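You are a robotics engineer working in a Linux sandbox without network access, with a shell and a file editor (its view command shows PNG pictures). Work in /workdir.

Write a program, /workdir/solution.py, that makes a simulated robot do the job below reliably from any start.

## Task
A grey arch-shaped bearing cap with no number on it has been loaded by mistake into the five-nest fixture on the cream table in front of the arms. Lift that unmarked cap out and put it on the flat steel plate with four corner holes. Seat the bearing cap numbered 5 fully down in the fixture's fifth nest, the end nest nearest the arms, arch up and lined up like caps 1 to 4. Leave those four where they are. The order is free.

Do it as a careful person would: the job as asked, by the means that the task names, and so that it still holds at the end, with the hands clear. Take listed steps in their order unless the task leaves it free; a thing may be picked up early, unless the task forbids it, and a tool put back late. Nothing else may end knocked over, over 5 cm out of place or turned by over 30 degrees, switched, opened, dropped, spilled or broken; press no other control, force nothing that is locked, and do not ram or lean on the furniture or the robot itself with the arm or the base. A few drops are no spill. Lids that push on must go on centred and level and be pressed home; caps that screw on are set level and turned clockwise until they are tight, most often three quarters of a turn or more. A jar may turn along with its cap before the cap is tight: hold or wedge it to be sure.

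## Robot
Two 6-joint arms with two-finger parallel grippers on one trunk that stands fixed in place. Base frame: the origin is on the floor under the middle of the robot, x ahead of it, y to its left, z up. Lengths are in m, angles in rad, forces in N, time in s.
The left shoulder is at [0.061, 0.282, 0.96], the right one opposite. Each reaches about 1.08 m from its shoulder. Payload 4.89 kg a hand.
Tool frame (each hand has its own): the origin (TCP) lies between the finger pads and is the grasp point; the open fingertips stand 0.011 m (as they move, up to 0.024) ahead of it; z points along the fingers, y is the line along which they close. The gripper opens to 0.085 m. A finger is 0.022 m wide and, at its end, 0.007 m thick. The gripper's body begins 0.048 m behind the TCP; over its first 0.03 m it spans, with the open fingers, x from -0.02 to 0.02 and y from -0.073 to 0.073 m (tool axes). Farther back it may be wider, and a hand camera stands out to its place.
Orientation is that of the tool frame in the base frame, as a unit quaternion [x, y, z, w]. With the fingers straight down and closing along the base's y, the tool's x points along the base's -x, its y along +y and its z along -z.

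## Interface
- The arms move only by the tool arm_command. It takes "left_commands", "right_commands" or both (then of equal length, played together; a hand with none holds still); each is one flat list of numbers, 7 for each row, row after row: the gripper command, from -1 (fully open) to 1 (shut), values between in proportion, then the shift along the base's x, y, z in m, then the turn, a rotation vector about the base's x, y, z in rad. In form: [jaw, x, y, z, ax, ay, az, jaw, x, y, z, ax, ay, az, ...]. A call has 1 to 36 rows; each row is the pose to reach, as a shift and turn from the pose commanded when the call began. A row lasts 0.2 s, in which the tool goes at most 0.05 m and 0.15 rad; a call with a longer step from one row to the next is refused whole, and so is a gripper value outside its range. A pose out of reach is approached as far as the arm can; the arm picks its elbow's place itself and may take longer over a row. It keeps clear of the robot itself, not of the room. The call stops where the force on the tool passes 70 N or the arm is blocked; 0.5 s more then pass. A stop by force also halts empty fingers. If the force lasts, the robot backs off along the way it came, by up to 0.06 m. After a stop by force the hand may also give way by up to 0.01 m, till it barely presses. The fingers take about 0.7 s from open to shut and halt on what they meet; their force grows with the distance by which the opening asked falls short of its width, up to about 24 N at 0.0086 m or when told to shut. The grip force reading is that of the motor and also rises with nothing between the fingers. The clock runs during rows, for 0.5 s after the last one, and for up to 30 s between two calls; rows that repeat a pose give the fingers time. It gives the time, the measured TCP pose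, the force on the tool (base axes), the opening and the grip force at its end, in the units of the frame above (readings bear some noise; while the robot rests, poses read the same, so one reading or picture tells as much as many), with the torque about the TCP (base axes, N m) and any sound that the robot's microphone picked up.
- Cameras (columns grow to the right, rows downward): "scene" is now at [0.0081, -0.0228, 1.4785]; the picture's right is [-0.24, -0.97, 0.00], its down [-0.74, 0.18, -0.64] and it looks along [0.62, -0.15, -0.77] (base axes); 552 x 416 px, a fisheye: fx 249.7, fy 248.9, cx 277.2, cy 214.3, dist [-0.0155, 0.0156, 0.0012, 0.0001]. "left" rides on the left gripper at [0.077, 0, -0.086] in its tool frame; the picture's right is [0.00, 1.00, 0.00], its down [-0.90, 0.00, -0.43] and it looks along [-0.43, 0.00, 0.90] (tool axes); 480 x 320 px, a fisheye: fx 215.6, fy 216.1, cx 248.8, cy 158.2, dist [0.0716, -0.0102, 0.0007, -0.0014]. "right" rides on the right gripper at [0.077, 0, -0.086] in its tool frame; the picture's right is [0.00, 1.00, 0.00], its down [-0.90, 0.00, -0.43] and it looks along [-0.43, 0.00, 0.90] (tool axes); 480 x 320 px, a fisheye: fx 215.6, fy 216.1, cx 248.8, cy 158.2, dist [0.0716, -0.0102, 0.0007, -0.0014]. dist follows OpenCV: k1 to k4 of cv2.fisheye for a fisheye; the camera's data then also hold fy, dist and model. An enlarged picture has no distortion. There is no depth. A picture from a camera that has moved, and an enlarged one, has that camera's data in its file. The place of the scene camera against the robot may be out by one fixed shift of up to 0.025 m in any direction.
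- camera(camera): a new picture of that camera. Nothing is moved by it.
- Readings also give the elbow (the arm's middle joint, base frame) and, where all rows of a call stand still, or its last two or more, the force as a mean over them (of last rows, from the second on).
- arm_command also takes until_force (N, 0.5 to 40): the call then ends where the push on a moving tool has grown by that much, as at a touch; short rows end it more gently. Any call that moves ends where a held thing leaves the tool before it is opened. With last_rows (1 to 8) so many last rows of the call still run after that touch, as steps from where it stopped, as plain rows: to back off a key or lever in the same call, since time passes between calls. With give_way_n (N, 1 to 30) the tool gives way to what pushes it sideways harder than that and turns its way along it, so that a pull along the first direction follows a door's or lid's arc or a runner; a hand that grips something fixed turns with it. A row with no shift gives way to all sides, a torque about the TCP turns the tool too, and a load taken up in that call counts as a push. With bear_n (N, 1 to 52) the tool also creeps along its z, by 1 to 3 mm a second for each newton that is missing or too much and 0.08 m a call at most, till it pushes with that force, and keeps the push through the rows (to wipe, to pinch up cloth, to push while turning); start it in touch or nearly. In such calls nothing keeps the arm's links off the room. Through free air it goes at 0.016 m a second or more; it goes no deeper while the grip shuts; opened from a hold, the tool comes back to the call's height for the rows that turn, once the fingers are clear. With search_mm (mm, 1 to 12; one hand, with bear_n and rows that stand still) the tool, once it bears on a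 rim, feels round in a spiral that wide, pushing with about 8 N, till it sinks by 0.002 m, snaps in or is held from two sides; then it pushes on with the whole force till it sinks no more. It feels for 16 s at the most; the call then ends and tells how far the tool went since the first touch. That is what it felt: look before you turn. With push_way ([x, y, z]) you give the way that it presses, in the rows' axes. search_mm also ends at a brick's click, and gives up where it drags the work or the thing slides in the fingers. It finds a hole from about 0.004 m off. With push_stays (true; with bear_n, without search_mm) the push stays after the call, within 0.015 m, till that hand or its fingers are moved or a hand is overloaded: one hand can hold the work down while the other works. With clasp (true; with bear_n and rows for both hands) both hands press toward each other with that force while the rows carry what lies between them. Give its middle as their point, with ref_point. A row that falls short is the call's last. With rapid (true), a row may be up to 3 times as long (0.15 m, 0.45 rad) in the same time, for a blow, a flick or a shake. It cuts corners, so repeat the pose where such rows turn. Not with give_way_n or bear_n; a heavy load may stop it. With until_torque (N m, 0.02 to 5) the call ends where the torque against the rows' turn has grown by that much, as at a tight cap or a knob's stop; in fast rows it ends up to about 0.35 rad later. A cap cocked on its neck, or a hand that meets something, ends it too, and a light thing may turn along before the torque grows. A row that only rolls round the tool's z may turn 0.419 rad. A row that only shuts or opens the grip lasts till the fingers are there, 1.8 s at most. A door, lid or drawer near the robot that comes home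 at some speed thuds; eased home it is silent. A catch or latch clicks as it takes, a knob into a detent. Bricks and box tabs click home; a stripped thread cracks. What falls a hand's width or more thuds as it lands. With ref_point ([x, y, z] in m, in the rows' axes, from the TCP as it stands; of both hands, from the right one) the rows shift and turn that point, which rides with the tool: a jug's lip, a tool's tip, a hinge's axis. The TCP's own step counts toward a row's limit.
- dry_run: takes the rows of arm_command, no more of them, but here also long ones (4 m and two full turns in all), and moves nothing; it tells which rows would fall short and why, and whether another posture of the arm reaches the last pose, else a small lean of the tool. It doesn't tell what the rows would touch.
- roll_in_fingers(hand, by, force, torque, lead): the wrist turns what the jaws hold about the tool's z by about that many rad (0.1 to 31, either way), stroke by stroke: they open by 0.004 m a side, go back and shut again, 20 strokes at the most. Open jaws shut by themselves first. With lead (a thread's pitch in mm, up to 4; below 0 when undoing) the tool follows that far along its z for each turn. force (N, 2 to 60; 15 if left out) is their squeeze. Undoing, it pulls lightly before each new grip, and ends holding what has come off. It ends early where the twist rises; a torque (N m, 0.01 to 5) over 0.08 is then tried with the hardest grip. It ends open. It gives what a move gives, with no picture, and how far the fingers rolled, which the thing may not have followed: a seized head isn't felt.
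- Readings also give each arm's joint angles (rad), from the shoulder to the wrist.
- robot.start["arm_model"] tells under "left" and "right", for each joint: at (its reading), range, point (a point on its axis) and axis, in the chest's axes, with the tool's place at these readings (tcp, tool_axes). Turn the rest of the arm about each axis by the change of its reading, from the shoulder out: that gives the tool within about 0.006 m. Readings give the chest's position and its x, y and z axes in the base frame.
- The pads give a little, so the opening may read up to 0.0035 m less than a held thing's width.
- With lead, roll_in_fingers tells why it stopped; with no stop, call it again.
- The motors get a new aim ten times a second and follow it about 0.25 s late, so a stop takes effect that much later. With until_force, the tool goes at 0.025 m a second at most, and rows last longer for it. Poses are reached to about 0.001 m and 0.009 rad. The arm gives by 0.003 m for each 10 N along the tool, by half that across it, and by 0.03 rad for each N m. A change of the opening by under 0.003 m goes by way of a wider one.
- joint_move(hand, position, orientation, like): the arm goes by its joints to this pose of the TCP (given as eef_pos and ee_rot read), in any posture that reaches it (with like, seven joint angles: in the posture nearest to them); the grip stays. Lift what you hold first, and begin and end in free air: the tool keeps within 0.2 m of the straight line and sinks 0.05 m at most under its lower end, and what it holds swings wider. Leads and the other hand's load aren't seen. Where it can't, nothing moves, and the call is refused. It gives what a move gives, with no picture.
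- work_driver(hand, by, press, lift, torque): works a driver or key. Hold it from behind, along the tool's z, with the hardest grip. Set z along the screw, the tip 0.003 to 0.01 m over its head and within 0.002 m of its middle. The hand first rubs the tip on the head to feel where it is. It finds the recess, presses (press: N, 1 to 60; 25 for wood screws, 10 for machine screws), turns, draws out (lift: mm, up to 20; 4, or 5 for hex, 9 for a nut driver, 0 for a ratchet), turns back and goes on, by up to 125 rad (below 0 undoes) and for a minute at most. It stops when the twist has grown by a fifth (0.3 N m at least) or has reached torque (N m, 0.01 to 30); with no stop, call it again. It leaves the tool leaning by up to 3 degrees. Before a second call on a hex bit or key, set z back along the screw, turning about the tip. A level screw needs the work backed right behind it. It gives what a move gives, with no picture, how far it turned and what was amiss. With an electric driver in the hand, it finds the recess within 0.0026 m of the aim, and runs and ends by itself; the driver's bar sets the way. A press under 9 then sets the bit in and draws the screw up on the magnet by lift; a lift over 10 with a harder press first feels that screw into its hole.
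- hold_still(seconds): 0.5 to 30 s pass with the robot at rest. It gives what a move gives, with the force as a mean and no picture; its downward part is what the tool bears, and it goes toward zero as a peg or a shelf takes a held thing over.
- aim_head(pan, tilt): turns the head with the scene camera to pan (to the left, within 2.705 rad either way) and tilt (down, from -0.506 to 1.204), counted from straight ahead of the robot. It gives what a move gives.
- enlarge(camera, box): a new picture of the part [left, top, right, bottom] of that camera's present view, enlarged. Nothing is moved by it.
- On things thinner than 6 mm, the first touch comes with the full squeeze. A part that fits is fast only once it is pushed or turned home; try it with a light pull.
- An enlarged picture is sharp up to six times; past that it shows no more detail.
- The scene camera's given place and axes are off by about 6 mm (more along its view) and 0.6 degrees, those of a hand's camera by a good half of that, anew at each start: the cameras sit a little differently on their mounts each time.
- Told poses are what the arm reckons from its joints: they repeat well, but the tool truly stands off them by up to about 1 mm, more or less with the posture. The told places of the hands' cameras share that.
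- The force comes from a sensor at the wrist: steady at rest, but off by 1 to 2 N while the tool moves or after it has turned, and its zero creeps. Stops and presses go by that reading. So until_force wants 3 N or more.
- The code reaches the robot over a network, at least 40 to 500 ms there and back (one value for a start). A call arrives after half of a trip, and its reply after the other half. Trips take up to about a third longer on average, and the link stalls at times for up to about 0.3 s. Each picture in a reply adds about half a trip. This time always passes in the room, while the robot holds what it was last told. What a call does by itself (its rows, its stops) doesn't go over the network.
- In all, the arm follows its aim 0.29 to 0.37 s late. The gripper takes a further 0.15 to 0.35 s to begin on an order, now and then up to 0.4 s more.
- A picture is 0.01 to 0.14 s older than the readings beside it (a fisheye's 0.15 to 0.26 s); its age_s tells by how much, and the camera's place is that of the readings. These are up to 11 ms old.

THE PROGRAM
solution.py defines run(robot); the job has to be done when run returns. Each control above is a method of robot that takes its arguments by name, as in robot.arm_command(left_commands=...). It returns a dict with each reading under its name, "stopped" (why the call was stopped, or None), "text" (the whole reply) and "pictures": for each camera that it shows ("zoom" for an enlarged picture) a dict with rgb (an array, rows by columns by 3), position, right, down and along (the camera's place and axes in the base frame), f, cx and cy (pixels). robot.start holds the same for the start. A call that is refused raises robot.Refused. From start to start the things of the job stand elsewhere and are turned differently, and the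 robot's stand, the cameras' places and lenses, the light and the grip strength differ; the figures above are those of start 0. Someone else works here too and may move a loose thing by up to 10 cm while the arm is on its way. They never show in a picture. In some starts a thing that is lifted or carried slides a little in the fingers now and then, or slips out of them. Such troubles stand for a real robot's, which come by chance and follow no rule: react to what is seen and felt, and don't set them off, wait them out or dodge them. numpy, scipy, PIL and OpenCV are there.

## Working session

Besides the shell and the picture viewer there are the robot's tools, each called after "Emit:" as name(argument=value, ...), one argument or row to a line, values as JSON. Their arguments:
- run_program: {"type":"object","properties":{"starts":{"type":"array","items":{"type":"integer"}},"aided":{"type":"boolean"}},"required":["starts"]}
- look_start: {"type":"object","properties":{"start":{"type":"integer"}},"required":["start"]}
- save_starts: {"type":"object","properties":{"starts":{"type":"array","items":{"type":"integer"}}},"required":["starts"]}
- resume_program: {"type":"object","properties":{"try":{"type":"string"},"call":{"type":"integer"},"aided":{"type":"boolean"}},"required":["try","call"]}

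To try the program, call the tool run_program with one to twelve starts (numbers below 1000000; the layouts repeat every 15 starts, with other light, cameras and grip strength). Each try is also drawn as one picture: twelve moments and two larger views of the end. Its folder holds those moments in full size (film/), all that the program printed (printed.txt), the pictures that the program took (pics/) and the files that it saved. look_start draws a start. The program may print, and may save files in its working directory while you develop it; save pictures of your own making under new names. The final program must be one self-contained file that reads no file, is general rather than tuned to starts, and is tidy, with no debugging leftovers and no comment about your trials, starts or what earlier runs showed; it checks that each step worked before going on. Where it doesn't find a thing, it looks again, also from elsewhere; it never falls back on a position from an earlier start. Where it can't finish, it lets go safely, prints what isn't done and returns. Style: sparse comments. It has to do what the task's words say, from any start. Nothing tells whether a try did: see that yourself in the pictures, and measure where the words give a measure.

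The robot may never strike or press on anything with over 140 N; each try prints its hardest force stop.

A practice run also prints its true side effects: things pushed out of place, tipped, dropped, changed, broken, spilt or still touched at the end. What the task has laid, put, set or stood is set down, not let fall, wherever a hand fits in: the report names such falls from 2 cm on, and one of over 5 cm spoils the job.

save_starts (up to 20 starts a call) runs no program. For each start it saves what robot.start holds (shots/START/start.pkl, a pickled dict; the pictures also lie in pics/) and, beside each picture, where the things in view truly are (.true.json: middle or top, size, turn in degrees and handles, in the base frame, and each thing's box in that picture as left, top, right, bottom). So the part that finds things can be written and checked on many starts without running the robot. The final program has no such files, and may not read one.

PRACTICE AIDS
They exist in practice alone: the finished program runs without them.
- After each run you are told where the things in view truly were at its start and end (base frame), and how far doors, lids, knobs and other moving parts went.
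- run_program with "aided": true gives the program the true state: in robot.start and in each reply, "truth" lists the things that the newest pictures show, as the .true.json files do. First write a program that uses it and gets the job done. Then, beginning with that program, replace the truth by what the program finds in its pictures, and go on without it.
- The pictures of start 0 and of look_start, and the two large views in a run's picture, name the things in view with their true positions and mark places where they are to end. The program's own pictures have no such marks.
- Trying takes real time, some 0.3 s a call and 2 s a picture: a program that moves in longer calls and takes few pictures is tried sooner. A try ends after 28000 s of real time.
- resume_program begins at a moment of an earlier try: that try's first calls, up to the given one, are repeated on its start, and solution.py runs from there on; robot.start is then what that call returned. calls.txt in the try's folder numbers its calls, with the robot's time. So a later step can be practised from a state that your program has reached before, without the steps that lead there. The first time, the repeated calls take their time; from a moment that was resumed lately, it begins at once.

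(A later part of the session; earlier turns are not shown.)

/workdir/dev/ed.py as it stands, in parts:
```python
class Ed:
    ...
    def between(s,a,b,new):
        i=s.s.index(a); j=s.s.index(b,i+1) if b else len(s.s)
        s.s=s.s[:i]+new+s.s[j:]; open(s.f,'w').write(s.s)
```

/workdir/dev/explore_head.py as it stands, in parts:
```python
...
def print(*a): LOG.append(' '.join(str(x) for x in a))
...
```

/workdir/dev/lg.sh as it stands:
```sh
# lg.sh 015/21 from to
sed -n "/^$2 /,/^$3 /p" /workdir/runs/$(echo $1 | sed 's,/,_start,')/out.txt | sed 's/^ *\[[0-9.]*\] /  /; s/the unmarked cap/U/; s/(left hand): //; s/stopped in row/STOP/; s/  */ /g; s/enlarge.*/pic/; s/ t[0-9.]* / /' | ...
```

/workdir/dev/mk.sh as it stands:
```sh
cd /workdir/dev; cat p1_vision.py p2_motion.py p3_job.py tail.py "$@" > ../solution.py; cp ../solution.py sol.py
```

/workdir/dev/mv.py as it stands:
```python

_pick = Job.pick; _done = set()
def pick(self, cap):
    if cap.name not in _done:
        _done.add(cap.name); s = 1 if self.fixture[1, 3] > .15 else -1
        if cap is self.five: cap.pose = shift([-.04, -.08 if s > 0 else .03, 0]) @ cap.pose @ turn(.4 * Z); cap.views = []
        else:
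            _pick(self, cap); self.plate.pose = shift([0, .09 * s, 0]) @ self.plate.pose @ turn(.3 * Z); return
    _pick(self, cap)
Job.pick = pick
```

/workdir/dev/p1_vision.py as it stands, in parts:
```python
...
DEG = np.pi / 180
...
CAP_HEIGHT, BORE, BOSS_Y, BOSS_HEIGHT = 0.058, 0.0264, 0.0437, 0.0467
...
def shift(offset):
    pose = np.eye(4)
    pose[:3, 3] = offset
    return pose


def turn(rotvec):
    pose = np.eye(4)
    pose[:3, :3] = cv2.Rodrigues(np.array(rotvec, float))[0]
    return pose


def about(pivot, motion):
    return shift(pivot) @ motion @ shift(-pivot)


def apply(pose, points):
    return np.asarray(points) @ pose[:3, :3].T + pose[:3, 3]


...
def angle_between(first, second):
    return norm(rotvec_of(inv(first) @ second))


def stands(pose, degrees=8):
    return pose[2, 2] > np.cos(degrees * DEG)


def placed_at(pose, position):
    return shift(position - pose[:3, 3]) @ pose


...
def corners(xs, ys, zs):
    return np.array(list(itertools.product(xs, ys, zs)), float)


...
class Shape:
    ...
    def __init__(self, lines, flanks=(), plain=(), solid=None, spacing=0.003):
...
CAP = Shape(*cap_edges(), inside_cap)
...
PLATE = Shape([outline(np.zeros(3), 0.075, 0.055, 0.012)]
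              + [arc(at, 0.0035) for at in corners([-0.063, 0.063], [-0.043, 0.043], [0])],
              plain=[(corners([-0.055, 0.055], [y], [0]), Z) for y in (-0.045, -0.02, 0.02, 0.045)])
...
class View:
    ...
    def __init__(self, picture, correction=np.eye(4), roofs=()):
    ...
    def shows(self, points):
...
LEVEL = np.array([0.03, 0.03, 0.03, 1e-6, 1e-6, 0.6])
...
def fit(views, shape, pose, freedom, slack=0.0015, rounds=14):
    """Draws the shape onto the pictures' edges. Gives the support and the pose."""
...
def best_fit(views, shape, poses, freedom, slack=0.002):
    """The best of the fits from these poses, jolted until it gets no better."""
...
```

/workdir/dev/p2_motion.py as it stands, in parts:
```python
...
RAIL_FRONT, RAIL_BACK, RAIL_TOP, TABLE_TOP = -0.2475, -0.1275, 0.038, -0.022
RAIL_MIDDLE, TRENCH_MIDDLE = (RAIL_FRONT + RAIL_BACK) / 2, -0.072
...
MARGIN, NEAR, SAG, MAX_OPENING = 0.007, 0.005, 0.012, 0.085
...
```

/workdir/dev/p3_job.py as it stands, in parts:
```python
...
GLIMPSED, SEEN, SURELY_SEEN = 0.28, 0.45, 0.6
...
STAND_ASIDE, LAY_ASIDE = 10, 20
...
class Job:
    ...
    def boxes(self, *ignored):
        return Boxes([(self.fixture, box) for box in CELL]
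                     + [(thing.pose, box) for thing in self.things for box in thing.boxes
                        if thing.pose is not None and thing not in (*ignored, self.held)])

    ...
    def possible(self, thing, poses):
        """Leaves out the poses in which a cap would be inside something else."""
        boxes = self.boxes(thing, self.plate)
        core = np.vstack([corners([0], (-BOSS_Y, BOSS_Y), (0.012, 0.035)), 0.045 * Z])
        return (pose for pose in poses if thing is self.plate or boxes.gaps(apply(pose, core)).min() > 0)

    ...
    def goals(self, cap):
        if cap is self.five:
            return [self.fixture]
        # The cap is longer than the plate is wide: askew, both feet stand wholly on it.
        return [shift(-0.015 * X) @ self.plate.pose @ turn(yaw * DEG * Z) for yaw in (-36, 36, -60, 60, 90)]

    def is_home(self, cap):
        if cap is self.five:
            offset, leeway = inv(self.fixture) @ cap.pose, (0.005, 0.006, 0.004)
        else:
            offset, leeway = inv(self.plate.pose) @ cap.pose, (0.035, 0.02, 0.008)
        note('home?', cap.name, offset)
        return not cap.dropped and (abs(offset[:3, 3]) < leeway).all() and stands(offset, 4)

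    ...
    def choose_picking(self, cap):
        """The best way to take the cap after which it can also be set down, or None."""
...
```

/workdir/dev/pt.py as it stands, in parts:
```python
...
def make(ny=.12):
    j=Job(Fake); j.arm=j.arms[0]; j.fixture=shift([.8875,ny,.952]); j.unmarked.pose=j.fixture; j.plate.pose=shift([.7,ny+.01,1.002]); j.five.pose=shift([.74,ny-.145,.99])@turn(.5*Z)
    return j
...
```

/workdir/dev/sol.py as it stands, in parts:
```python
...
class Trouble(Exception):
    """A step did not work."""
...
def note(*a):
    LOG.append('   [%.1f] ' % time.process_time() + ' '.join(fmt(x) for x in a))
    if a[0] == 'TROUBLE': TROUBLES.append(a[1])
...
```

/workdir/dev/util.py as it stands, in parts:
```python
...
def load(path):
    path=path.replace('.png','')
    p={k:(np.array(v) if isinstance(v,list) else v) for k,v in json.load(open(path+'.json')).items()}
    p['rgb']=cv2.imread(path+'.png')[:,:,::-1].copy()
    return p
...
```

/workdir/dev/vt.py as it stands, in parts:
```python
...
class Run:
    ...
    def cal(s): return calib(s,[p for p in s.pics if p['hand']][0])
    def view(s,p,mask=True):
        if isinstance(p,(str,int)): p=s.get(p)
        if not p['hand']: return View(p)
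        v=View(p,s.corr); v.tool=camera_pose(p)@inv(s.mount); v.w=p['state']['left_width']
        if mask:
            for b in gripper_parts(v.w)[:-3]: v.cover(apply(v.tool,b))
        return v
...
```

Emit:
run_program(
  starts=[32,37],
)

```text
start 32: the program ran to its end; ended at 161 s after 75 calls; force stops 0; side effects: none; picture: runs/021_start32/film.png
truly, at the start (base frame, m): unmarked bearing cap middle [0.887, 0.17, 0.981], turned 180.0 degrees; steel end plate middle [0.7, 0.18, 0.996], turned 180.0 degrees; bearing cap middle [0.731, 0.012, 1.019], turned 162.0 degrees; fifth gantry nest top [0.888, 0.17, 0.952], turned 180.0 degrees
truly, at the end (base frame, m): unmarked bearing cap middle [0.684, 0.179, 1.031], turned 144.0 degrees; steel end plate middle [0.7, 0.18, 0.996], turned 180.0 degrees; bearing cap middle [0.887, 0.168, 0.981], turned 180.0 degrees; fifth gantry nest top [0.888, 0.17, 0.952], turned 180.0 degrees
truly, parts that move: fifth air clamp turns from 0 (shut) to 95 (open) degrees: 95 at the start, 95 to 95 on the way, 95 at the end; fourth air clamp turns from 0 (shut) to 95 (open) degrees: 95 at the start, 95 to 95 on the way, 95 at the end; third air clamp turns from 0 (shut) to 95 (open) degrees: 95 at the start, 95 to 95 on the way, 95 at the end; second air clamp turns from 0 (shut) to 95 (open) degrees: 95 at the start, 95 to 95 on the way, 95 at the end
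cap 5 is no longer where it was x1

start 37: the program ran to its end; ended at 189 s after 92 calls; force stops 0; side effects: none; picture: runs/021_start37/film.png
truly, at the start (base frame, m): unmarked bearing cap middle [0.887, 0.12, 0.981], turned 180.0 degrees; steel end plate middle [0.7, 0.13, 0.996], turned 180.0 degrees; bearing cap middle [0.75, -0.04, 1.019], turned 180.0 degrees; fifth gantry nest top [0.888, 0.12, 0.952], turned 180.0 degrees
truly, at the end (base frame, m): unmarked bearing cap middle [0.667, 0.148, 1.031], turned -126.0 degrees; steel end plate middle [0.7, 0.13, 0.996], turned 180.0 degrees; bearing cap middle [0.888, 0.119, 0.981], turned 180.0 degrees; fifth gantry nest top [0.888, 0.12, 0.952], turned 180.0 degrees
truly, parts that move: fifth air clamp turns from 0 (shut) to 95 (open) degrees: 95 at the start, 95 to 95 on the way, 95 at the end; fourth air clamp turns from 0 (shut) to 95 (open) degrees: 95 at the start, 95 to 95 on the way, 95 at the end; third air clamp turns from 0 (shut) to 95 (open) degrees: 95 at the start, 95 to 95 on the way, 95 at the end; second air clamp turns from 0 (shut) to 95 (open) degrees: 95 at the start, 95 to 95 on the way, 95 at the end
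cap 5 is no longer where it was x1; the fingers did not get hold of cap 5 x1
```

```bash
cd /workdir/dev; sh lg.sh 021/37 21 72 | grep -v "pic" | cut -c1-108
```

```text
21 rows 12 20 at [0.8883, 0.1215, 1.05] F [0.5, 0.1, -6.7] w 0.0241 
22 rows 15 at [0.6873, 0.1307, 1.0823] F [0.0, -1.3, -6.7] w 0.0241 
23 rows 4 at [0.6873, 0.0402, 1.0818] F [-0.4, -0.2, -7.0] w 0.0241 
 in hand 0.814 <[-0. 0.6 0.4] [-0.2 0.1 0. ]>
 confirm the plate (0.186) <[ 705.2 46.6 1004.2] [-0. 0. 9.]>
25 rows 5 at [0.7207, 0.0707, 1.1051] F [0.5, -0.4, -6.8] w 0.0241 
 confirm the plate 0 None
27 rows 3 at [0.7276, 0.0712, 1.1516] F [0.2, -0.5, -6.8] w 0.0241 
 confirm U (0.817) <[ 722.5 70.8 1102.7] [1.3 5.8 0.2]>
 confirm cap 5 (0.881) <[751.7 -41.5 991.5] [ 0.5 -1. -0.1]>
 search the plate 45 0.396 <[723.4 108.5 988.9] [-0. -0. 86.2]>
29 rows 4 at [0.786, 0.0926, 1.1524] F [0.3, -0.2, -7.0] w 0.0241 
 confirm U (0.811) <[ 781.1 92.6 1103.7] [1.7 5.6 0.1]>
 confirm cap 5 (0.656) <[748.7 -49.1 984.1] [-4.8 -0.4 0.4]>
 search the plate 45 0.774 <[676.2 149.4 996.3] [ -0. 0. -90.]>
31 rows 8 at [0.6954, 0.1823, 1.0974] F [0.6, -0.6, -6.7] w 0.0241 
 confirm the plate (0.696 0.500) <[ 681.2 149. 1004.2] [ 0. -0. -90.]>
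33 rows 10 at [0.6645, 0.1497, 1.0818] F [1.4, 0.7, -5.1] w 0.0241 
34 rows 9 10 at [0.6653, 0.1493, 1.0522] F [-1.0, -0.9, -4.9] w 0.0241 STOP 9 the force on the tool changed 
 touch True 0.194 <[-0.3 -1. -1.6] [-0.4 0.1 0.2]>
36 rows 11 12 at [0.661, 0.1529, 1.0954] F [-0.1, 0.2, 0.2] w 0.0507 
37 rows 10 at [0.686, 0.1797, 1.1333] F [0.0, -0.9, -1.5] w 0.0504 
 confirm U (0.816) <[ 668.1 147.5 1001.2] [-0.1 -0.3 54. ]>
 confirm the plate (0.306) <[ 682. 148.7 1005.3] [ 0. -0. -90.4]>
40 rows 3 at [0.7011, 0.1812, 1.1053] F [0.2, -0.5, -1.3] w 0.0851 
 confirm the plate (0.304) <[ 682.5 149.7 1007.4] [ 0. -0. -90.3]>
42 rows 3 at [0.7072, 0.1819, 1.1523] F [-0.3, -0.6, -2.3] w 0.0851 
 confirm U (0.795) <[ 667.7 147.5 1001.1] [ 0.2 -0.3 53.9]>
 search the plate 45 0.709 <[ 701.5 128.4 1005.6] [-0. -0. -0.1]>
 confirm the plate (0.709) <[ 701.5 128.4 1005.6] [-0. -0. -0.1]>
 home? U <[-33.9 18.7 -4.3] [ 0. -0. 54.]>
44 rows 8 at [0.7696, -0.0108, 1.1194] F [-0.1, -1.2, -1.6] w 0.0851 
 confirm cap 5 (0.806) <[751.6 -41.9 989.5] [-1.1 -1.5 0.1]>
 home? cap 5 <[-136. -161.4 38.2] [-0. -0. 0.]>
 grip -0.240 (0.024 <[ 0. 2.4 50. ] [ 111.6 -111.6 27.8]> 0.052)
47 rows 5 at [0.7084, -0.0046, 1.0833] F [0.3, -1.1, -0.4] w 0.0524 
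 confirm cap 5 (0.110) <[ 725.3 -0.8 1010.8] [ 24.7 -18.7 9.2]>
 TROUBLE cap 5 is no longer where it was
49 rows 5 at [0.7304, 0.021, 1.1197] F [-0.1, -1.3, -2.0] w 0.0524 
 confirm cap 5 (0.071) <[714. 13. 996.] [34.4 0.3 10.4]>
52 rows 3 at [0.7361, 0.0209, 1.1518] F [0.9, -1.1, -1.1] w 0.0851 
 confirm the plate (0.700) <[ 701.6 129. 1003.5] [ 0. -0. 0.]>
 search cap 5 45 0.769 <[ 750.6 -128.1 989.2] [0.8 1.4 1.2]>
54 rows 6 at [0.7917, -0.0953, 1.1178] F [-1.2, -0.5, -0.6] w 0.0851 
 confirm cap 5 (0.750 0.406) <[ 750.7 -124.2 989. ] [4.3 1.1 1. ]>
 home? cap 5 <[-135.6 -244.4 37.5] [4.3 1.1 1.2]>
 grip -0.483 (0.024 <[ 0. 2.4 50. ] [ 111.6 -111.6 27.8]> 0.052)
57 rows 3 at [0.752, -0.1215, 1.0833] F [-0.1, -0.7, -1.0] w 0.0524 
 confirm cap 5 (0.717 0.428 0.343) <[ 753. -126.3 990.9] [ 1.8 -0. 2.9]>
 grip -0.469 (0.024 <[ 0. 2.4 50. ] [ 111.6 -111.6 27.8]> 0.052)
60 rows 11 8 at [0.7534, -0.1257, 1.0425] F [-0.4, -0.4, 0.9] w 0.0524 
63 rows 11 20 at [0.7525, -0.1205, 1.0861] F [0.0, 0.1, -0.5] w 0.0521 
 TROUBLE the fingers did not get hold of cap 5
64 rows 3 at [0.7659, -0.0774, 1.1179] F [-0.5, -0.2, 0.0] w 0.0521 
 confirm cap 5 (0.539) <[ 741.8 -130.7 994.1] [-4.4 11.8 0.9]>
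67 rows 3 at [0.7703, -0.0716, 1.1474] F [0.2, 0.2, -0.7] w 0.0851 
 search cap 5 45 0.800 <[741.6 -42.7 992.6] [-3.1 10.7 0.1]>
69 rows 4 at [0.7666, -0.009, 1.1227] F [0.6, -0.5, -0.7] w 0.0851 
 confirm cap 5 (0.755 0.819) <[751.3 -41.3 989.9] [-1.4 -0.9 0. ]>
 home? cap 5 <[-136. -160.6 38.6] [-0. -0. 0.]>
 grip -0.498 (0.024 <[ 0. 2.4 50. ] [ 111.6 -111.6 27.8]> 0.052)
72 rows 3 at [0.7505, -0.0334, 1.0836] F [0.4, 0.1, -0.4] w 0.0521 
```

```bash
cd /workdir/dev; cat > e1.py <<'E'
from ed import Ed
e=Ed('p1_vision.py')
e("""def scan(view,""",'''def lookalikes(shape, pose):
    """The plate turned about a corner; a cap one boss further, or leaning the other way."""
    if shape is PLATE:
        return [pose @ shift(at) @ turn(90 * DEG * Z) for at in corners((-0.02, 0.02), (-0.02, 0.02), [0])]
    rolls = () if stands(pose) else (-40, -25, 25, 40)
    return ([pose @ shift(way * BOSS_Y * Y) for way in (-2, 2)]
            + [pose @ about(shape.middle, turn(roll * DEG * Y)) for roll in rolls])


def evidence(views, shape, support, pose):
    """The support, lessened where little of the shape is in sight."""
    return support * np.sqrt(np.mean([view.shows(apply(pose, shape.points)) for view in views]))


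def scan(view,''')
e=Ed('p3_job.py')
e.between("        support, pose = best_fit(views, thing.shape, [thing.pose if","        if thing is not self.plate and not any","""        shape, freedom = thing.shape, thing.freedom
        support, pose = best_fit(views, shape, [thing.pose if pose is None else pose], freedom)
        if support > GLIMPSED and min(view.support(shape, pose) for view in views) < SURELY_SEEN:
            rivals = [best_fit(views, shape, [rival], freedom)
                      for rival in self.possible(thing, lookalikes(shape, pose))]
            support, pose = max([(support, pose)] + [rival for rival in rivals if rival[0] > support],
                                key=lambda found: evidence(views, shape, *found))
        note('confirm', thing.name, support and [view.support(thing.shape, pose) for view in views], pose)
        if support < least or min(view.support(shape, pose) for view in views) < GLIMPSED:
            return False
""")
e("level = fit(views, thing.shape, pose @","level = fit(views, shape, pose @")
e("if other is not thing and other.views","if other not in (thing, self.held) and other.views")
e.between("    def is_home(self","    def must_wait","""    def is_home(self, cap):
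        if cap is self.five:
            frame, points, leeway = self.fixture, np.zeros(3), (0.005, 0.006, 0.004)
        else:
            frame, points, leeway = self.plate.pose, CAP_CORNERS * [1, 1, 0], (0.075, 0.06, 0.009)
        offset = inv(frame) @ cap.pose
        note('home?', cap.name, offset)
        return not cap.dropped and stands(offset, 4) and (abs(apply(offset, points)) < leeway).all()

""")
e("corners((-0.012, 0.012), (-0.056, 0.056), (0, CAP_HEIGHT))","CAP_CORNERS")
Ed('p2_motion.py')("PLATE_BOX = ","CAP_CORNERS = corners((-0.012, 0.012), (-0.056, 0.056), (0, CAP_HEIGHT))\nPLATE_BOX = ")
E
python3 e1.py; sh mk.sh mv.py; python3 -m py_compile sol.py && echo ok; grep -h "home? the unm" ../runs/02[0]_*/out.txt | awk -F'<' '{print $2}' | tr -d '[]>' | awk '$1<0 && $1>-30{print $2"/"$3}' | tr '\n' ' '
```

```text
ok
-0.5/-4. -0.5/-3.9 -1./-3.7 -1./-3.7 -1.4/-3.4 -1.4/-3.5 0.1/-4.4 0.2/-4.2 0.6/-3.8 0.6/-3.7 -1.5/-3.4 -1.5/-3.4 -0.9/-4. -0.9/-4. -8.5/-3.7 -1./-4.3 -1./-4.2 -1.4/-3.7 -1.5/-3.6 -1.1/-3.3 -1./-3.2 -2.2/-3.4 -2.2/-3.3 -1.7/-4.3 -1.7/-4.4 
```

Emit:
run_program(
  starts=[37,35],
)

```text
start 37: the program ran to its end; ended at 174 s after 77 calls; force stops 0; side effects: none; picture: runs/022_start37/film.png
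truly, at the start (base frame, m): unmarked bearing cap middle [0.887, 0.12, 0.981], turned 180.0 degrees; steel end plate middle [0.7, 0.13, 0.996], turned 180.0 degrees; bearing cap middle [0.75, -0.04, 1.019], turned 180.0 degrees; fifth gantry nest top [0.888, 0.12, 0.952], turned 180.0 degrees
truly, at the end (base frame, m): unmarked bearing cap middle [0.686, 0.128, 1.031], turned 144.0 degrees; steel end plate middle [0.7, 0.13, 0.996], turned 180.0 degrees; bearing cap middle [0.888, 0.119, 0.981], turned 180.0 degrees; fifth gantry nest top [0.888, 0.12, 0.952], turned 180.0 degrees
truly, parts that move: fifth air clamp turns from 0 (shut) to 95 (open) degrees: 95 at the start, 95 to 95 on the way, 95 at the end; fourth air clamp turns from 0 (shut) to 95 (open) degrees: 95 at the start, 95 to 95 on the way, 95 at the end; third air clamp turns from 0 (shut) to 95 (open) degrees: 95 at the start, 95 to 95 on the way, 95 at the end; second air clamp turns from 0 (shut) to 95 (open) degrees: 95 at the start, 95 to 95 on the way, 95 at the end
cap 5 is no longer where it was x1

start 35: the program ran to its end; ended at 238 s after 97 calls; force stops 0; side effects: none; picture: runs/022_start35/film.png
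truly, at the start (base frame, m): unmarked bearing cap middle [0.887, 0.12, 0.981], turned -180.0 degrees; steel end plate middle [0.7, 0.13, 0.996], turned -180.0 degrees; bearing cap middle [0.731, -0.036, 1.019], turned 163.0 degrees; fifth gantry nest top [0.888, 0.12, 0.952], turned -180.0 degrees
truly, at the end (base frame, m): unmarked bearing cap middle [0.681, 0.131, 1.031], turned 144.0 degrees; steel end plate middle [0.7, 0.13, 0.996], turned 180.0 degrees; bearing cap middle [0.887, 0.12, 0.981], turned 180.0 degrees; fifth gantry nest top [0.888, 0.12, 0.952], turned -180.0 degrees
truly, parts that move: fifth air clamp turns from 0 (shut) to 95 (open) degrees: 95 at the start, 95 to 95 on the way, 95 at the end; fourth air clamp turns from 0 (shut) to 95 (open) degrees: 95 at the start, 95 to 95 on the way, 95 at the end; third air clamp turns from 0 (shut) to 95 (open) degrees: 95 at the start, 95 to 95 on the way, 95 at the end; second air clamp turns from 0 (shut) to 95 (open) degrees: 95 at the start, 95 to 95 on the way, 95 at the end
the unmarked cap did not come down on its place x1; cap 5 is no longer where it was x1; cap 5 did not come down on its place x1
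```

```bash
cd /workdir/dev; sh lg.sh 022/35 21 97 | grep -v "pic" | grep -B7 "did not come" | cut -c1-108
```

```text
 confirm cap 5 (0.807) <[734.7 -34.7 993.8] [ 2.1 -5.3 -16.6]>
 search the plate 45 0.660 <[692.1 133.5 988.8] [-0. 0. 0.7]>
 confirm the plate (0.665) <[690.8 134.5 986.4] [-0. 0. 1.3]>
29 rows 7 at [0.6788, 0.1355, 1.0668] F [2.1, 0.0, -4.8] w 0.0240 
30 rows 9 10 at [0.6796, 0.1358, 1.0522] F [-0.7, 0.4, -5.3] w 0.0240 STOP 6 the force on the tool changed b
 touch True 0.125 <[ 0.4 0.4 13.6] [-0. 0. 0.2]>
 in hand 0.753 <[ 0.4 -0.4 -0.1] [-0.1 -0.1 -0. ]>
 TROUBLE U did not come down on its place
--
57 rows 11 8 at [0.7305, -0.0332, 1.0407] F [0.3, 0.1, 0.4] w 0.0524 
59 rows 7 20 at [0.7313, -0.0346, 1.068] F [-0.1, 0.0, -6.5] w 0.0240 
60 rows 14 at [0.886, 0.1227, 1.0504] F [-1.2, 0.1, -6.5] w 0.0240 
 in hand 0.784 <[ 0.2 -2.3 1.3] [-3.5 0.1 -0.1]>
64 rows 14 10 at [0.8857, 0.1224, 1.0184] F [0.3, 0.1, -6.1] w 0.0240 STOP 10 the force on the tool changed 
 touch True 0.012 <[ 0.3 0.3 17.5] [-0. -0.2 -0.3]>
 in hand 0.756 <[-0.3 -6.8 -0.3] [-12.3 -0. -0.1]>
 TROUBLE cap 5 did not come down on its place
```

```bash
cd /workdir/dev; sh mk.sh; cat > a.py <<'E'
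from vt import *
import re
fin={'018/15':(888,-2),'018/18':(886,0),'018/20':(887,-2),'018/27':(887,-1),'018/28':(887,-1),'018/29':(887,-2),'018/30':(886,-1),'018/31':(888,-1),'020/32':(887,-1),'020/33':(887,-2),'020/34':(888,-1),'020/35':(887,-1),'020/36':(887,-1),'020/37':(887,-2),'020/38':(887,-1),'020/39':(887,-1),'020/40':(887,-1),'020/41':(887,-1),'020/42':(888,0),'020/43':(888,0)}
R=[]
num=lambda l:np.array(re.findall(r'-?\d+\.\d*',l.split('<')[1]),float)
for name,f in fin.items():
    r=Run(name); r.cal(); txt=open(r.dir+'/out.txt').read().split('\n')
    a=num([l for l in txt if 'confirm the unm' in l][0]); ny=170 if a[1]>150 else 120
    T=shift(a[:3]/1000); v=r.view(17)
    b=fit([v],CAP,best_fit([v],CAP,[T],LEVEL)[1],LEVEL)[1]; c=fit([r.view(12)],CAP,T,LEVEL)[1]
    h=num([l for l in txt if 'in hand' in l][-1]); t=num([l for l in txt if 'touch' in l][-1]); hu=num([l for l in txt if 'in hand' in l][0])
    o=np.array([887.4,ny]); R.append(np.r_[c[:2,3]*1e3-o,b[:2,3]*1e3-o,f[0]-887.4,f[1],t[:2],h[0]])
np.set_printoptions(precision=1); R=np.array(R); print('first look | closer | final truth | touch | in-hand x'); print(R); print(R.mean(0),R.std(0))
E
python3 a.py
```

```text
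Traceback (most recent call last):
  File "/workdir/dev/a.py", line 9, in <module>
    T=shift(a[:3]/1000); v=r.view(17)
                           ~~~~~~^^^^
  File "/workdir/dev/vt.py", line 38, in view
    if isinstance(p,(str,int)): p=s.get(p)
                                  ~~~~~^^^
  File "/workdir/dev/vt.py", line 35, in get
    def get(s,id): return [p for p in s.pics if (p['n']==id if isinstance(id,int) else p['id'].startswith(id))][0]
                          ~~~~~~~~~~~~~~~~~~~~~~~~~~~~~~~~~~~~~~~~~~~~~~~~~~~~~~~~~~~~~~~~~~~~~~~~~~~~~~~~~~~~~^^^
IndexError: list index out of range
```

```bash
cd /workdir/dev; sed -i 's/r.view(17)/r.view(r.pics[6])/; s/r.view(12)/r.view(r.pics[4])/' a.py; python3 a.py 2>&1 | tail -23
```

```text
ValueError: not enough values to unpack (expected 2, got 0)

During handling of the above exception, another exception occurred:

Traceback (most recent call last):
  File "/workdir/dev/a.py", line 10, in <module>
    b=fit([v],CAP,best_fit([v],CAP,[T],LEVEL)[1],LEVEL)[1]; c=fit([r.view(r.pics[4])],CAP,T,LEVEL)[1]
      ~~~^^^^^^^^^^^^^^^^^^^^^^^^^^^^^^^^^^^^^^^^^^^^^^
  File "/workdir/dev/sol.py", line 343, in fit
    matches = zip(*(view.match(shape, pose, width) for view in views))
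  File "/workdir/dev/sol.py", line 343, in <genexpr>
    matches = zip(*(view.match(shape, pose, width) for view in views))
                    ~~~~~~~~~~^^^^^^^^^^^^^^^^^^^^
  File "/workdir/dev/sol.py", line 299, in match
    points, tangents = shape.seen_from(apply(inv(pose), self.eye))
                                             ~~~^^^^^^
numpy.linalg.LinAlgError: 0-dimensional array given. Array must be at least two-dimensional
```

```bash
cd /workdir/dev; grep -c . /dev/null; for d in ../runs/018_* ../runs/020_*; do n=$(awk '/ grip /{exit} /enlarge/{c++} END{print c}' $d/out.txt); [ $n != 5 ] && echo $d $n; done; sh lg.sh 020/33 10 22 | grep -v "pic\|rows" | cut -c1-100;  sh lg.sh 018/27 10 22 | grep -v "pic\|rows" | cut -c1-100
```

```text
0
../runs/018_start27 6
../runs/018_start28 6
../runs/018_start29 6
../runs/020_start33 6
../runs/020_start38 6
../runs/020_start40 7
../runs/020_start41 6
../runs/020_start43 7
 hand 0.661 <[887.7 168.9 954.6] [ 0. 0. -0.2]>
 confirm U (0.774) <[886.4 169.3 951.3] [-0.2 1.3 -0.2]>
 search the plate 45 0.843 <[ 700.9 179.4 1004.4] [-0. 0. -0.2]>
 confirm the plate (0.839 0.956) <[ 701. 179.4 1004.3] [-0. 0. -0.2]>
 search cap 5 45 0.815 <[729.7 41.5 988.9] [ 0.3 0.1 16.8]>
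 confirm cap 5 (0.815) <[729.7 41.5 988.9] [ 0.3 0.1 16.8]>
 confirm U (0.779) <[886.5 169.2 951.9] [-0.4 1.3 -0.2]>
 home? U <[186.4 -9.4 -52.6] [-0. 0. -0.]>
 grip -0.373 (0.024 <[ 0. 2.4 50. ] [ 111.6 -111.6 27.8]> 0.052)
 confirm U (0.703 0.682) <[886.4 169.6 952.5] [-0.4 1.1 -0.2]>
 grip -0.373 (0.024 <[ 0. 2.4 50. ] [ 111.6 -111.6 27.8]> 0.052)
 hand 0.662 <[886.1 170.2 954.8] [ 0. -0. 0.1]>
 confirm U (0.772) <[885.7 170.2 951.3] [-0.3 1.4 0.1]>
 search the plate 45 0.811 <[ 699.7 179.8 1004.4] [-0. 0. 0.2]>
 confirm the plate (0.811) <[ 699.7 179.8 1004.4] [-0. 0. 0.2]>
 search cap 5 45 0.818 <[749.2 8.1 987.8] [-0.2 1.2 0.1]>
 confirm cap 5 (0.824 0.603) <[749.4 11. 991.2] [1.5 1.2 0.1]>
 confirm U (0.783) <[886. 169.8 951.3] [-0.7 1.4 0. ]>
 home? U <[187.1 -10.2 -53.1] [-0. 0. -0.]>
 grip -0.372 (0.024 <[ 0. 2.4 50. ] [ 111.6 -111.6 27.8]> 0.052)
 confirm U (0.704 0.629) <[886. 170.2 952.2] [-0.6 0.9 0.1]>
 grip -0.372 (0.024 <[ 0. 2.4 50. ] [ 111.6 -111.6 27.8]> 0.052)
```

```bash
cd /workdir/dev; sed -i "s/r.view(r.pics\[6\])/r.view([p for p in r.pics if p['hand'] and p['state']['left_width']<.055][0])/" a.py; python3 a.py 2>&1 | tail -23
```

```text
first look | closer | final truth | touch | in-hand x
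[[-0.5 -0.5 -0.4 -0.1  0.6 -2.   0.3 -0.5 -0.7]
 [-0.9  0.6 -0.2  1.  -1.4  0.  -0.1  0.5  0.4]
 [-0.9 -0.4 -0.4  0.1 -0.4 -2.   0.6 -0.3 -0.2]
 [-0.5  0.5 -0.5  1.1 -0.4 -1.   0.   0.  -0.6]
 [-0.1 -0.1  0.4  0.3 -0.4 -1.   0.3 -0.6  0.1]
 [-1.1 -1.5 -1.  -0.5 -0.4 -2.   0.  -0.6  0. ]
 [-1.1  0.7 -0.9  0.9 -1.4 -1.   0.4  0.   0.1]
 [ 0.4 -0.3 -0.   0.2  0.6 -1.   0.4  0.4 -0.1]
 [-0.1  0.9  0.1  1.5 -0.4 -1.   0.1 -0.3 -0.3]
 [-0.5 -0.5 -0.4  0.3 -0.4 -2.   0.4 -0.5  0.3]
 [ 0.2 -0.9  0.3  0.   0.6 -1.   0.6 -0.2  0.5]
 [-1.2 -0.3 -1.  -0.  -0.4 -1.   0.6  0.4 -0.3]
 [-0.7 -0.5 -0.5  0.2 -0.4 -1.   0.3  0.1 -0. ]
 [-0.1 -0.9  0.2 -0.6 -0.4 -2.   0.3 -0.7  0.3]
 [-0.7 -0.  -0.2  0.5 -0.4 -1.   0.3 -0.6 -0.4]
 [-0.7  1.3  0.1  1.5 -0.4 -1.   0.4 -0.1  0.1]
 [-0.2  0.3 -0.1  0.9 -0.4 -1.   0.1 -0.4  0.7]
 [-0.3 -1.4 -0.5 -0.2 -0.4 -1.   0.8 -0.   0. ]
 [ 0.4  0.6  0.1  0.7  0.6  0.   0.6  0.5 -0.3]
 [-0.1  0.7  0.3  0.9  0.6  0.  -0.2 -0.3 -0.4]]
[-0.4 -0.1 -0.2  0.4 -0.2 -1.1  0.3 -0.2 -0. ] [0.5 0.8 0.4 0.6 0.6 0.6 0.3 0.4 0.4]
```

```bash
cd /workdir/dev; cat > e1.py <<'E'
from ed import Ed
e=Ed('p3_job.py')
e("NO_SKEW = np.eye(4)\n","NEST_AIMS = 0.0012 * np.array([0 * X, 0 * X, X + Y, Y - X, 0 * X, X - Y, -X - Y])\nNO_SKEW = np.eye(4)\n")
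e("self.dropped, self.missed_grips, self.nudges = False, [], 0","self.dropped, self.missed_grips, self.missed_puts, self.nudges = False, [], 0, 0")
e("            return [self.fixture]\n","            return [self.fixture @ shift(NEST_AIMS[cap.missed_puts % len(NEST_AIMS)])]\n")
e("""            raise Trouble(f"{cap.name} did not come down""","""            cap.missed_puts += 1
            raise Trouble(f"{cap.name} did not come down""")
e("puts == 3","puts == 4")
E
python3 e1.py; cat > d1.py <<'E'
def DROPS(r):
    g = np.random.default_rng(int(r.start['pictures']['scene']['rgb'].sum()))
    return [(x, g.uniform(-.02, .01), .04, g.choice([-.12, .12]), g.uniform(-12, 12)) for x in g.permutation(np.linspace(-.112, -.012, 6) + g.uniform(-.008, .008, 6))]
E
sh mk.sh drop.py d1.py; python3 -m py_compile sol.py && echo ok
```

```text
ok
```

Emit:
run_program(
  starts=[30,31,36,41],
)

```text
start 30: the program ran to its end; ended at 114 s after 50 calls; force stops 0; side effects: none; picture: runs/023_start30/film.png
truly, at the start (base frame, m): unmarked bearing cap middle [0.887, 0.17, 0.981], turned 180.0 degrees; steel end plate middle [0.7, 0.18, 0.996], turned 180.0 degrees; bearing cap middle [0.732, 0.029, 1.019], turned -28.0 degrees; fifth gantry nest top [0.888, 0.17, 0.952], turned 180.0 degrees
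truly, at the end (base frame, m): unmarked bearing cap middle [0.684, 0.179, 1.031], turned 144.0 degrees; steel end plate middle [0.7, 0.18, 0.996], turned 180.0 degrees; bearing cap middle [0.842, 0.19, 0.961], turned 6.0 degrees; fifth gantry nest top [0.888, 0.17, 0.952], turned 180.0 degrees; fifth air clamp middle [0.888, 0.06, 1.086], turned to 95.0 degrees (shut 0.0, open 95.0); bearing cap middle [0.981, 0.17, 0.981], turned 180.0 degrees; fourth air clamp middle [0.981, 0.06, 1.086], turned to 95.0 degrees (shut 0.0, open 95.0); bearing cap middle [1.074, 0.17, 0.981], turned 180.0 degrees; bearing cap middle [1.167, 0.17, 0.981], turned 180.0 degrees; bearing cap middle [1.26, 0.169, 0.981], turned 180.0 degrees
truly, parts that move: fifth air clamp turns from 0 (shut) to 95 (open) degrees: 95 at the start, 95 to 95 on the way, 95 at the end; fourth air clamp turns from 0 (shut) to 95 (open) degrees: 95 at the start, 95 to 95 on the way, 95 at the end; third air clamp turns from 0 (shut) to 95 (open) degrees: 95 at the start, 95 to 95 on the way, 95 at the end; second air clamp turns from 0 (shut) to 95 (open) degrees: 95 at the start, 95 to 95 on the way, 95 at the end
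Traceback (most recent call last):
  File "solution.py", line 1238, in run
    try: _run(robot)
         ~~~~^^^^^^^
  File "solution.py", line 1269, in _run
    try: res = job.bring_home(job.five)
               ~~~~~~~~~~~~~~^^^^^^^^^^
  File "solution.py", line 1165, in bring_home
    self.pick(cap)
    ~~~~~~~~~^^^^^
  File "solution.py", line 1043, in pick
    self.nudge(cap)
    ~~~~~~~~~~^^^^^
  File "solution.py", line 1135, in nudge
    note('nudge', spot, edge, lean, roll, draw)
                              ^^^^
NameError: name 'lean' is not defined. Did you mean: 'len'?

start 31: the program ran to its end; ended at 869 s after 210 calls; force stops 0; side effects: cell cap5 on the floor; picture: runs/023_start31/film.png
truly, at the start (base frame, m): unmarked bearing cap middle [0.887, 0.17, 0.981], turned 180.0 degrees; steel end plate middle [0.7, 0.18, 0.996], turned 180.0 degrees; bearing cap middle [0.732, 0.042, 1.019], turned 2.0 degrees; fifth gantry nest top [0.888, 0.17, 0.952], turned 180.0 degrees
truly, at the end (base frame, m): unmarked bearing cap middle [0.685, 0.178, 1.031], turned 144.0 degrees; steel end plate middle [0.7, 0.18, 0.996], turned 180.0 degrees; bearing cap middle [0.429, 0.286, 0.012], turned 73.0 degrees; fifth gantry nest top [0.888, 0.17, 0.952], turned 180.0 degrees; fifth air clamp middle [0.888, 0.06, 1.086], turned to 95.0 degrees (shut 0.0, open 95.0); fourth air clamp middle [0.981, 0.06, 1.086], turned to 95.0 degrees (shut 0.0, open 95.0); bearing cap middle [0.981, 0.17, 0.981], turned 180.0 degrees
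truly, parts that move: fifth air clamp turns from 0 (shut) to 95 (open) degrees: 95 at the start, 95 to 95 on the way, 95 at the end; fourth air clamp turns from 0 (shut) to 95 (open) degrees: 95 at the start, 95 to 95 on the way, 95 at the end; third air clamp turns from 0 (shut) to 95 (open) degrees: 95 at the start, 95 to 95 on the way, 95 at the end; second air clamp turns from 0 (shut) to 95 (open) degrees: 95 at the start, 95 to 95 on the way, 95 at the end; table stop button slides from 0 (shut) to 4 (open) mm: -0 at the start, -0 to -0 on the way, -0 at the end
42 -91 OK -59,28,0,106,3 R90 R0 [(' fingers EARLY', 1)]
96 -17 OK -49,0,10,-141,0 R-90 R0 [('ped on its way', 1)]
150 -45 FAIL  [(' fingers EARLY', 1), (' was not found', 3)]

start 36: the program ran to its end; ended at 671 s after 124 calls; force stops 0; side effects: cell cap5 on the floor; picture: runs/023_start36/film.png
truly, at the start (base frame, m): unmarked bearing cap middle [0.887, 0.17, 0.981], turned 180.0 degrees; steel end plate middle [0.7, 0.18, 0.996], turned 180.0 degrees; bearing cap middle [0.75, 0.01, 1.019], turned 180.0 degrees; fifth gantry nest top [0.888, 0.17, 0.952], turned 180.0 degrees
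truly, at the end (base frame, m): unmarked bearing cap middle [0.685, 0.179, 1.031], turned 144.0 degrees; steel end plate middle [0.7, 0.18, 0.996], turned 180.0 degrees; bearing cap middle [0.267, 0.009, 0.029], turned -178.0 degrees; fifth gantry nest top [0.888, 0.17, 0.952], turned 180.0 degrees; fifth air clamp middle [0.888, 0.06, 1.086], turned to 95.0 degrees (shut 0.0, open 95.0); fourth air clamp middle [0.981, 0.06, 1.086], turned to 95.0 degrees (shut 0.0, open 95.0); bearing cap middle [0.981, 0.17, 0.981], turned 180.0 degrees
truly, parts that move: fifth air clamp turns from 0 (shut) to 95 (open) degrees: 95 at the start, 95 to 95 on the way, 95 at the end; fourth air clamp turns from 0 (shut) to 95 (open) degrees: 95 at the start, 95 to 95 on the way, 95 at the end; third air clamp turns from 0 (shut) to 95 (open) degrees: 95 at the start, 95 to 95 on the way, 95 at the end; second air clamp turns from 0 (shut) to 95 (open) degrees: 95 at the start, 95 to 95 on the way, 95 at the end
43 -4 FAIL 49,-3,9,180,-2 [('of the fingers', 2), (' was not found', 3)]

start 41: the program ran to its end; ended at 739 s after 245 calls; force stops 0; side effects: none; picture: runs/023_start41/film.png
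truly, at the start (base frame, m): unmarked bearing cap middle [0.887, 0.12, 0.981], turned -180.0 degrees; steel end plate middle [0.7, 0.13, 0.996], turned -180.0 degrees; bearing cap middle [0.75, -0.04, 1.019], turned -180.0 degrees; fifth gantry nest top [0.888, 0.12, 0.952], turned -180.0 degrees
truly, at the end (base frame, m): unmarked bearing cap middle [0.684, 0.128, 1.031], turned 144.0 degrees; steel end plate middle [0.7, 0.13, 0.996], turned 180.0 degrees; bearing cap middle [0.828, 0.101, 0.949], turned -178.0 degrees; fifth gantry nest top [0.888, 0.12, 0.952], turned -180.0 degrees; fifth air clamp middle [0.888, 0.011, 1.086], turned to 95.0 degrees (shut 0.0, open 95.0); bearing cap middle [0.981, 0.12, 0.981], turned -180.0 degrees; fourth air clamp middle [0.981, 0.011, 1.086], turned to 95.0 degrees (shut 0.0, open 95.0); bearing cap middle [1.074, 0.12, 0.981], turned -180.0 degrees; bearing cap middle [1.167, 0.12, 0.981], turned -180.0 degrees
truly, parts that move: fifth air clamp turns from 0 (shut) to 95 (open) degrees: 95 at the start, 95 to 95 on the way, 95 at the end; fourth air clamp turns from 0 (shut) to 95 (open) degrees: 95 at the start, 95 to 95 on the way, 95 at the end; third air clamp turns from 0 (shut) to 95 (open) degrees: 95 at the start, 95 to 95 on the way, 95 at the end; second air clamp turns from 0 (shut) to 95 (open) degrees: 95 at the start, 95 to 95 on the way, 95 at the end
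45 -15 OK -17,-14,46,0,12 []
63 -71 OK -94,2,-3,-109,-5 R90 R0 []
121 -46 OK -95,-11,-3,-112,0 R90 R0 [('n on its place', 1)]
183 -106 OK -58,-10,-1,105,-4 R90 R0 []
Traceback (most recent call last):
  File "solution.py", line 1238, in run
    try: _run(robot)
         ~~~~^^^^^^^
  File "solution.py", line 1269, in _run
    try: res = job.bring_home(job.five)
               ~~~~~~~~~~~~~~^^^^^^^^^^
  File "solution.py", line 1165, in bring_home
    self.pick(cap)
    ~~~~~~~~~^^^^^
  File "solution.py", line 1043, in pick
    self.nudge(cap)
    ~~~~~~~~~~^^^^^
  File "solution.py", line 1135, in nudge
    note('nudge', spot, edge, lean, roll, draw)
                              ^^^^
NameError: name 'lean' is not defined. Did you mean: 'len'?
```

```bash
cd /workdir/dev; sed -i "s/note('nudge', spot, edge, lean, roll, draw)/note('nudge', spot, edge, stance, draw)/" p3_job.py; sh lg.sh 023/31 140 165 | grep -v pic | grep -B5 "slipped" | cut -c1-108 | tail -6; echo; sh lg.sh 023/36 50 90 | grep -v "pic\|confirm U\|confirm the\|search\|home" | grep -B7 "slipped" | cut -c1-108
```

```text
 confirm cap 5 (0.711 0.617) <[936. 166.3 989.5] [ -3.3 179.6 0.4]>
 grip 26.720 (0.032 <[ 8.5 40.5 -12.6] [ 0. -35. -0.]> 0.060)
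52 rows 16 at [0.9207, 0.2059, 1.0457] F [-1.5, 2.3, 1.6] w 0.0605 
 confirm cap 5 (0.702 0.622 0.446) <[936.2 166.4 988.1] [ -3. 179.7 -0.5]>
 grip 26.718 (0.032 <[ 8.5 40.5 -12.6] [ 0. -35. -0.]> 0.060)
55 rows 11 8 at [0.9267, 0.2066, 0.9999] F [-0.1, -0.2, 0.4] w 0.0605 
57 rows 21 20 at [0.9269, 0.2063, 1.0377] F [0.2, 0.2, -0.1] w 0.0000 STOP 10 the held thing left the tool; 
 TROUBLE cap 5 slipped out of the fingers
--
67 rows 22 20 at [0.927, 0.2086, 1.0961] F [-0.1, 0.3, -5.9] w 0.0291 
68 rows 24 at [0.6313, 0.0984, 1.1569] F [0.0, -1.0, -3.1] w 0.0291 
69 rows 19 at [0.6563, -0.01, 1.0624] F [0.2, -2.4, -1.3] w 0.0288 
 in hand 0.591 <[-0.6 -0.1 5.7] [ -0.3 -38.8 0.1]>
72 rows 6 20 at [0.6561, -0.0103, 1.082] F [0.2, 0.1, -6.4] w 0.0288 
73 rows 24 at [0.6513, 0.0771, 1.1428] F [-1.9, 3.8, -9.5] w 0.0288 
74 rows 17 at [0.6497, 0.3663, 1.1123] F [-0.8, 5.0, -5.0] w 0.0000 STOP 16 the held thing left the tool; th
 TROUBLE cap 5 slipped out of the fingers
```

```bash
cd /workdir/dev; grep -B4 "DROP (-0.045" ../runs/023_start31/out.txt | cut -c1-140; cat > e1.py <<'E'
from ed import Ed
e=Ed('p2_motion.py')
e("""class Space:""",'''def hazard(points):
    """How bad a place it is to lose the load: worst at the rail's front, then over the trench."""
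    x, y = points[..., 0], points[..., 1]
    trench = np.interp(x - RAIL_BACK, (-0.012, 0.018), (0, 1)) * (2 + 40 * abs(y))
    return np.interp(x - RAIL_FRONT, (0, 0.07), (8, 0)) + trench


class Space:''')
e("""    A pose is free if it keeps MARGIN from the boxes and lies above the given level. A loose
    load is given""","""    A pose is free if it keeps MARGIN from the boxes and lies well above the rail. A loose
    load is given""")
e("""    def __init__(self, chain, boxes, level, opening, grip):
        self.chain, self.boxes, self.level, self.loaded = chain, boxes, level, grip is not None
""","""    def __init__(self, chain, boxes, fixture, opening, grip):
        self.chain, self.boxes, self.fixture = chain, boxes, fixture
        self.level = fixture[2, 3] + RAIL_TOP + 0.025
""")
e.between('        """A short path between free poses',"        ends = [",'''        """A short path between free poses that keeps a load over safe ground, or None."""
''')
e.between("        places = corners(np.r_","        queue, closed","""        over_rail = self.fixture[0, 3] + RAIL_BACK - np.array([0.02, 0.05])
        xs = np.r_[np.linspace(low[0], high[0], 4), low[0] + np.array([0.008, 0.018, -0.025]), over_rail]
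        places = corners(xs, np.linspace(low[1], high[1], 3), high[2] + np.array([0, 0.014, 0.03, 0.06, 0.11]))
        poses = np.array([start, goal] + [placed_at(stance, place) for stance in stances for place in places])
        costs = self.costs(poses)
        remaining = dijkstra(costs, indices=1)
""")
e("(cost + 1.3 * lengths[i, 1], cost","(cost + 1.1 * remaining[i], cost")
e("    def route(self","""    def costs(self, poses):
        changes = (poses[:, None] - poses)[..., :3, :]
        lengths = np.hypot(norm(changes[..., 3], axis=2), 0.18 * norm(changes[..., :3], axis=(2, 3)))
        if len(self.load):
            loads = (inv(self.fixture) @ poses @ shift(self.load.mean(0)))[:, :2, 3]
            lengths *= 1 + hazard(np.linspace(loads[:, None], loads, 11)[1::2]).mean(0)
        return lengths + 0.02

    def route(self""")
Ed('p1_vision.py')("from scipy.spatial","from scipy.sparse.csgraph import dijkstra\nfrom scipy.spatial")
e=Ed('p3_job.py')
e("""        level = self.fixture[2, 3] + RAIL_TOP + 0.025
""","")
e("self.boxes(ignored), level,","self.boxes(ignored), self.fixture,")
e.between("            rests = [(STAND_ASIDE","        return [(cost, pose @ turn(flip","""            targets += [(cost, self.fixture @ rest) for cost, rest in rests()]
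""")
e("class Thing:",'''def rests():
    """Poses on the rail in which a cap can wait for a new grip, each with its cost."""
    for y in (-0.27, -0.2, -0.14, -0.06, 0.03, 0.16):
        for cost, x in ((0, RAIL_MIDDLE + 0.015), (1, RAIL_FRONT + 0.026), (1.5, RAIL_FRONT + 0.02)):
            yield STAND_ASIDE + cost + abs(y), shift([x, y, RAIL_TOP])
        for side, slant in itertools.product((1, -1), (0, -22, 22)):
            lying = turn((side * 90 + slant) * DEG * Y) @ shift(-CAP.middle)
            place = [RAIL_MIDDLE + 0.005, y, RAIL_TOP + 0.004 - apply(lying, CAP_CORNERS)[:, 2].min()]
            yield LAY_ASIDE + 0.3 * (side < 0) + abs(slant) / 50 + abs(y), shift(place) @ lying


class Thing:''')
e("cost + 0.2 * angle_between(cap.pose, target)","cost + 0.3 * angle_between(cap.pose, target)")
E
python3 e1.py; sh mk.sh; cat > b.py <<'E'
from map import *
def go(a):
    ny,which,T=a; j=make(ny); t=time.time()
    if which: j.unmarked.pose=j.goals(j.unmarked)[0]
    cap=j.five if which else j.unmarked
    if T is not None: cap.pose=j.fixture@shift(np.array(T[:3])/1e3)@turn(T[4]*DEG*Z)@turn(T[3]*DEG*Y)@shift(-.03*Z)
    c=j.choose_picking(cap)
    if c is None: return '%s none'%(T,)
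    return '%s %.0fs w%.0f '%(T,time.time()-t,c.grip.width*1e3)+' '.join(','.join('%d'%v for v in apply(inv(j.fixture)@p@inv(c.grip.pose),CAP.middle)*1e3)+'/%d'%(angle_between(c.lifted,p)/DEG) for p in [c.lifted]+c.path)
with Pool(2) as p:
    for s in p.imap(go,[(.12,0,None),(.12,1,(-137,-160,68,0,0)),(.17,1,(-155,-140,68,0,-28)),(.17,1,(-157,-127,68,0,17)),(.17,1,(-222,-140,68,0,0)),(.12,1,(-182,-140,50,90,0)),(.12,1,(-182,-140,50,-90,0)),(.17,1,(-182,-140,50,-90,0)),(.12,1,(-95,-10,-2,-110,0)),(.12,0,(-59,0,-1,105,0)),(.17,1,(49,-3,8,180,0)),(.17,1,(-48,0,8,179,0)),(.12,1,(-49,0,4,69,0))]): print(s,flush=True)
E
python3 b.py
```

```text
147 t421.1 rows 11 8 at [0.6707, 0.0306, 1.0389] F [-1.0, 0.0, 0.4] w 0.0524 
148 t423.0 rows 2  at [0.6706, 0.0307, 1.0389] F [-1.0, 0.0, 0.4] w 0.0239 
149 t425.2 rows 7 20 at [0.6705, 0.0298, 1.0696] F [2.1, -0.2, 1.6] w 0.0220 
150 t426.7 rows 18  at [0.67, 0.0633, 1.1182] F [0.4, -0.2, -0.8] w 0.0000 stopped in row 5 (left hand): the held thing left the tool; the c
   [147.7] DROP (-0.045 -0.011 0.040 0.120 -11.804)
None 1s w24 0,0,76/0 -134,0,120/0 -184,9,106/36 -202,9,106/36
(-137, -160, 68, 0, 0) 0s w24 -137,-160,94/0 -162,-80,108/0 -137,0,108/0 -45,0,94/0 0,0,76/0
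(-155, -140, 68, 0, -28) 0s w24 -155,-140,94/0 -135,0,124/27 0,0,76/27
(-157, -127, 68, 0, 17) 0s w24 -157,-127,94/0 -157,-127,108/0 -139,0,124/17 0,0,76/17
(-222, -140, 68, 0, 0) 1s w24 -221,-140,94/0 -177,-140,94/0 -147,0,154/0 0,0,76/0
(-182, -140, 50, 90, 0) 2s w33 -183,-140,77/0 -159,-140,115/0 -200,-140,86/89 -221,-140,86/89
(-182, -140, 50, -90, 0) 6s w33 -180,-140,77/0 -139,-152,148/108 -203,-140,100/180 -221,-140,86/180
(-182, -140, 50, -90, 0) 7s w33 -180,-140,77/0 -138,-152,148/107 -193,-140,100/180 -221,-140,86/180
(-95, -10, -2, -110, 0) 11s w32 -61,-9,44/0 -99,-9,119/0 -137,-9,149/0 -182,-140,97/20
(-59, 0, -1, 105, 0) 7s w32 -59,0,47/0 -102,0,127/0 -144,0,141/0 -164,-200,163/15 -182,-200,133/15
(49, -3, 8, 180, 0) 7s w32 49,-2,105/0 -141,-2,135/0 -141,78,215/0 -182,159,103/68
(-48, 0, 8, 179, 0) 22s w32 -48,0,61/0 -105,0,104/0 -163,-70,104/0 -174,-140,99/67 -182,-140,99/67
(-49, 0, 4, 69, 0) 2s w33 -50,0,57/0 -115,0,142/0 -203,-140,100/76 -221,-140,86/76
```

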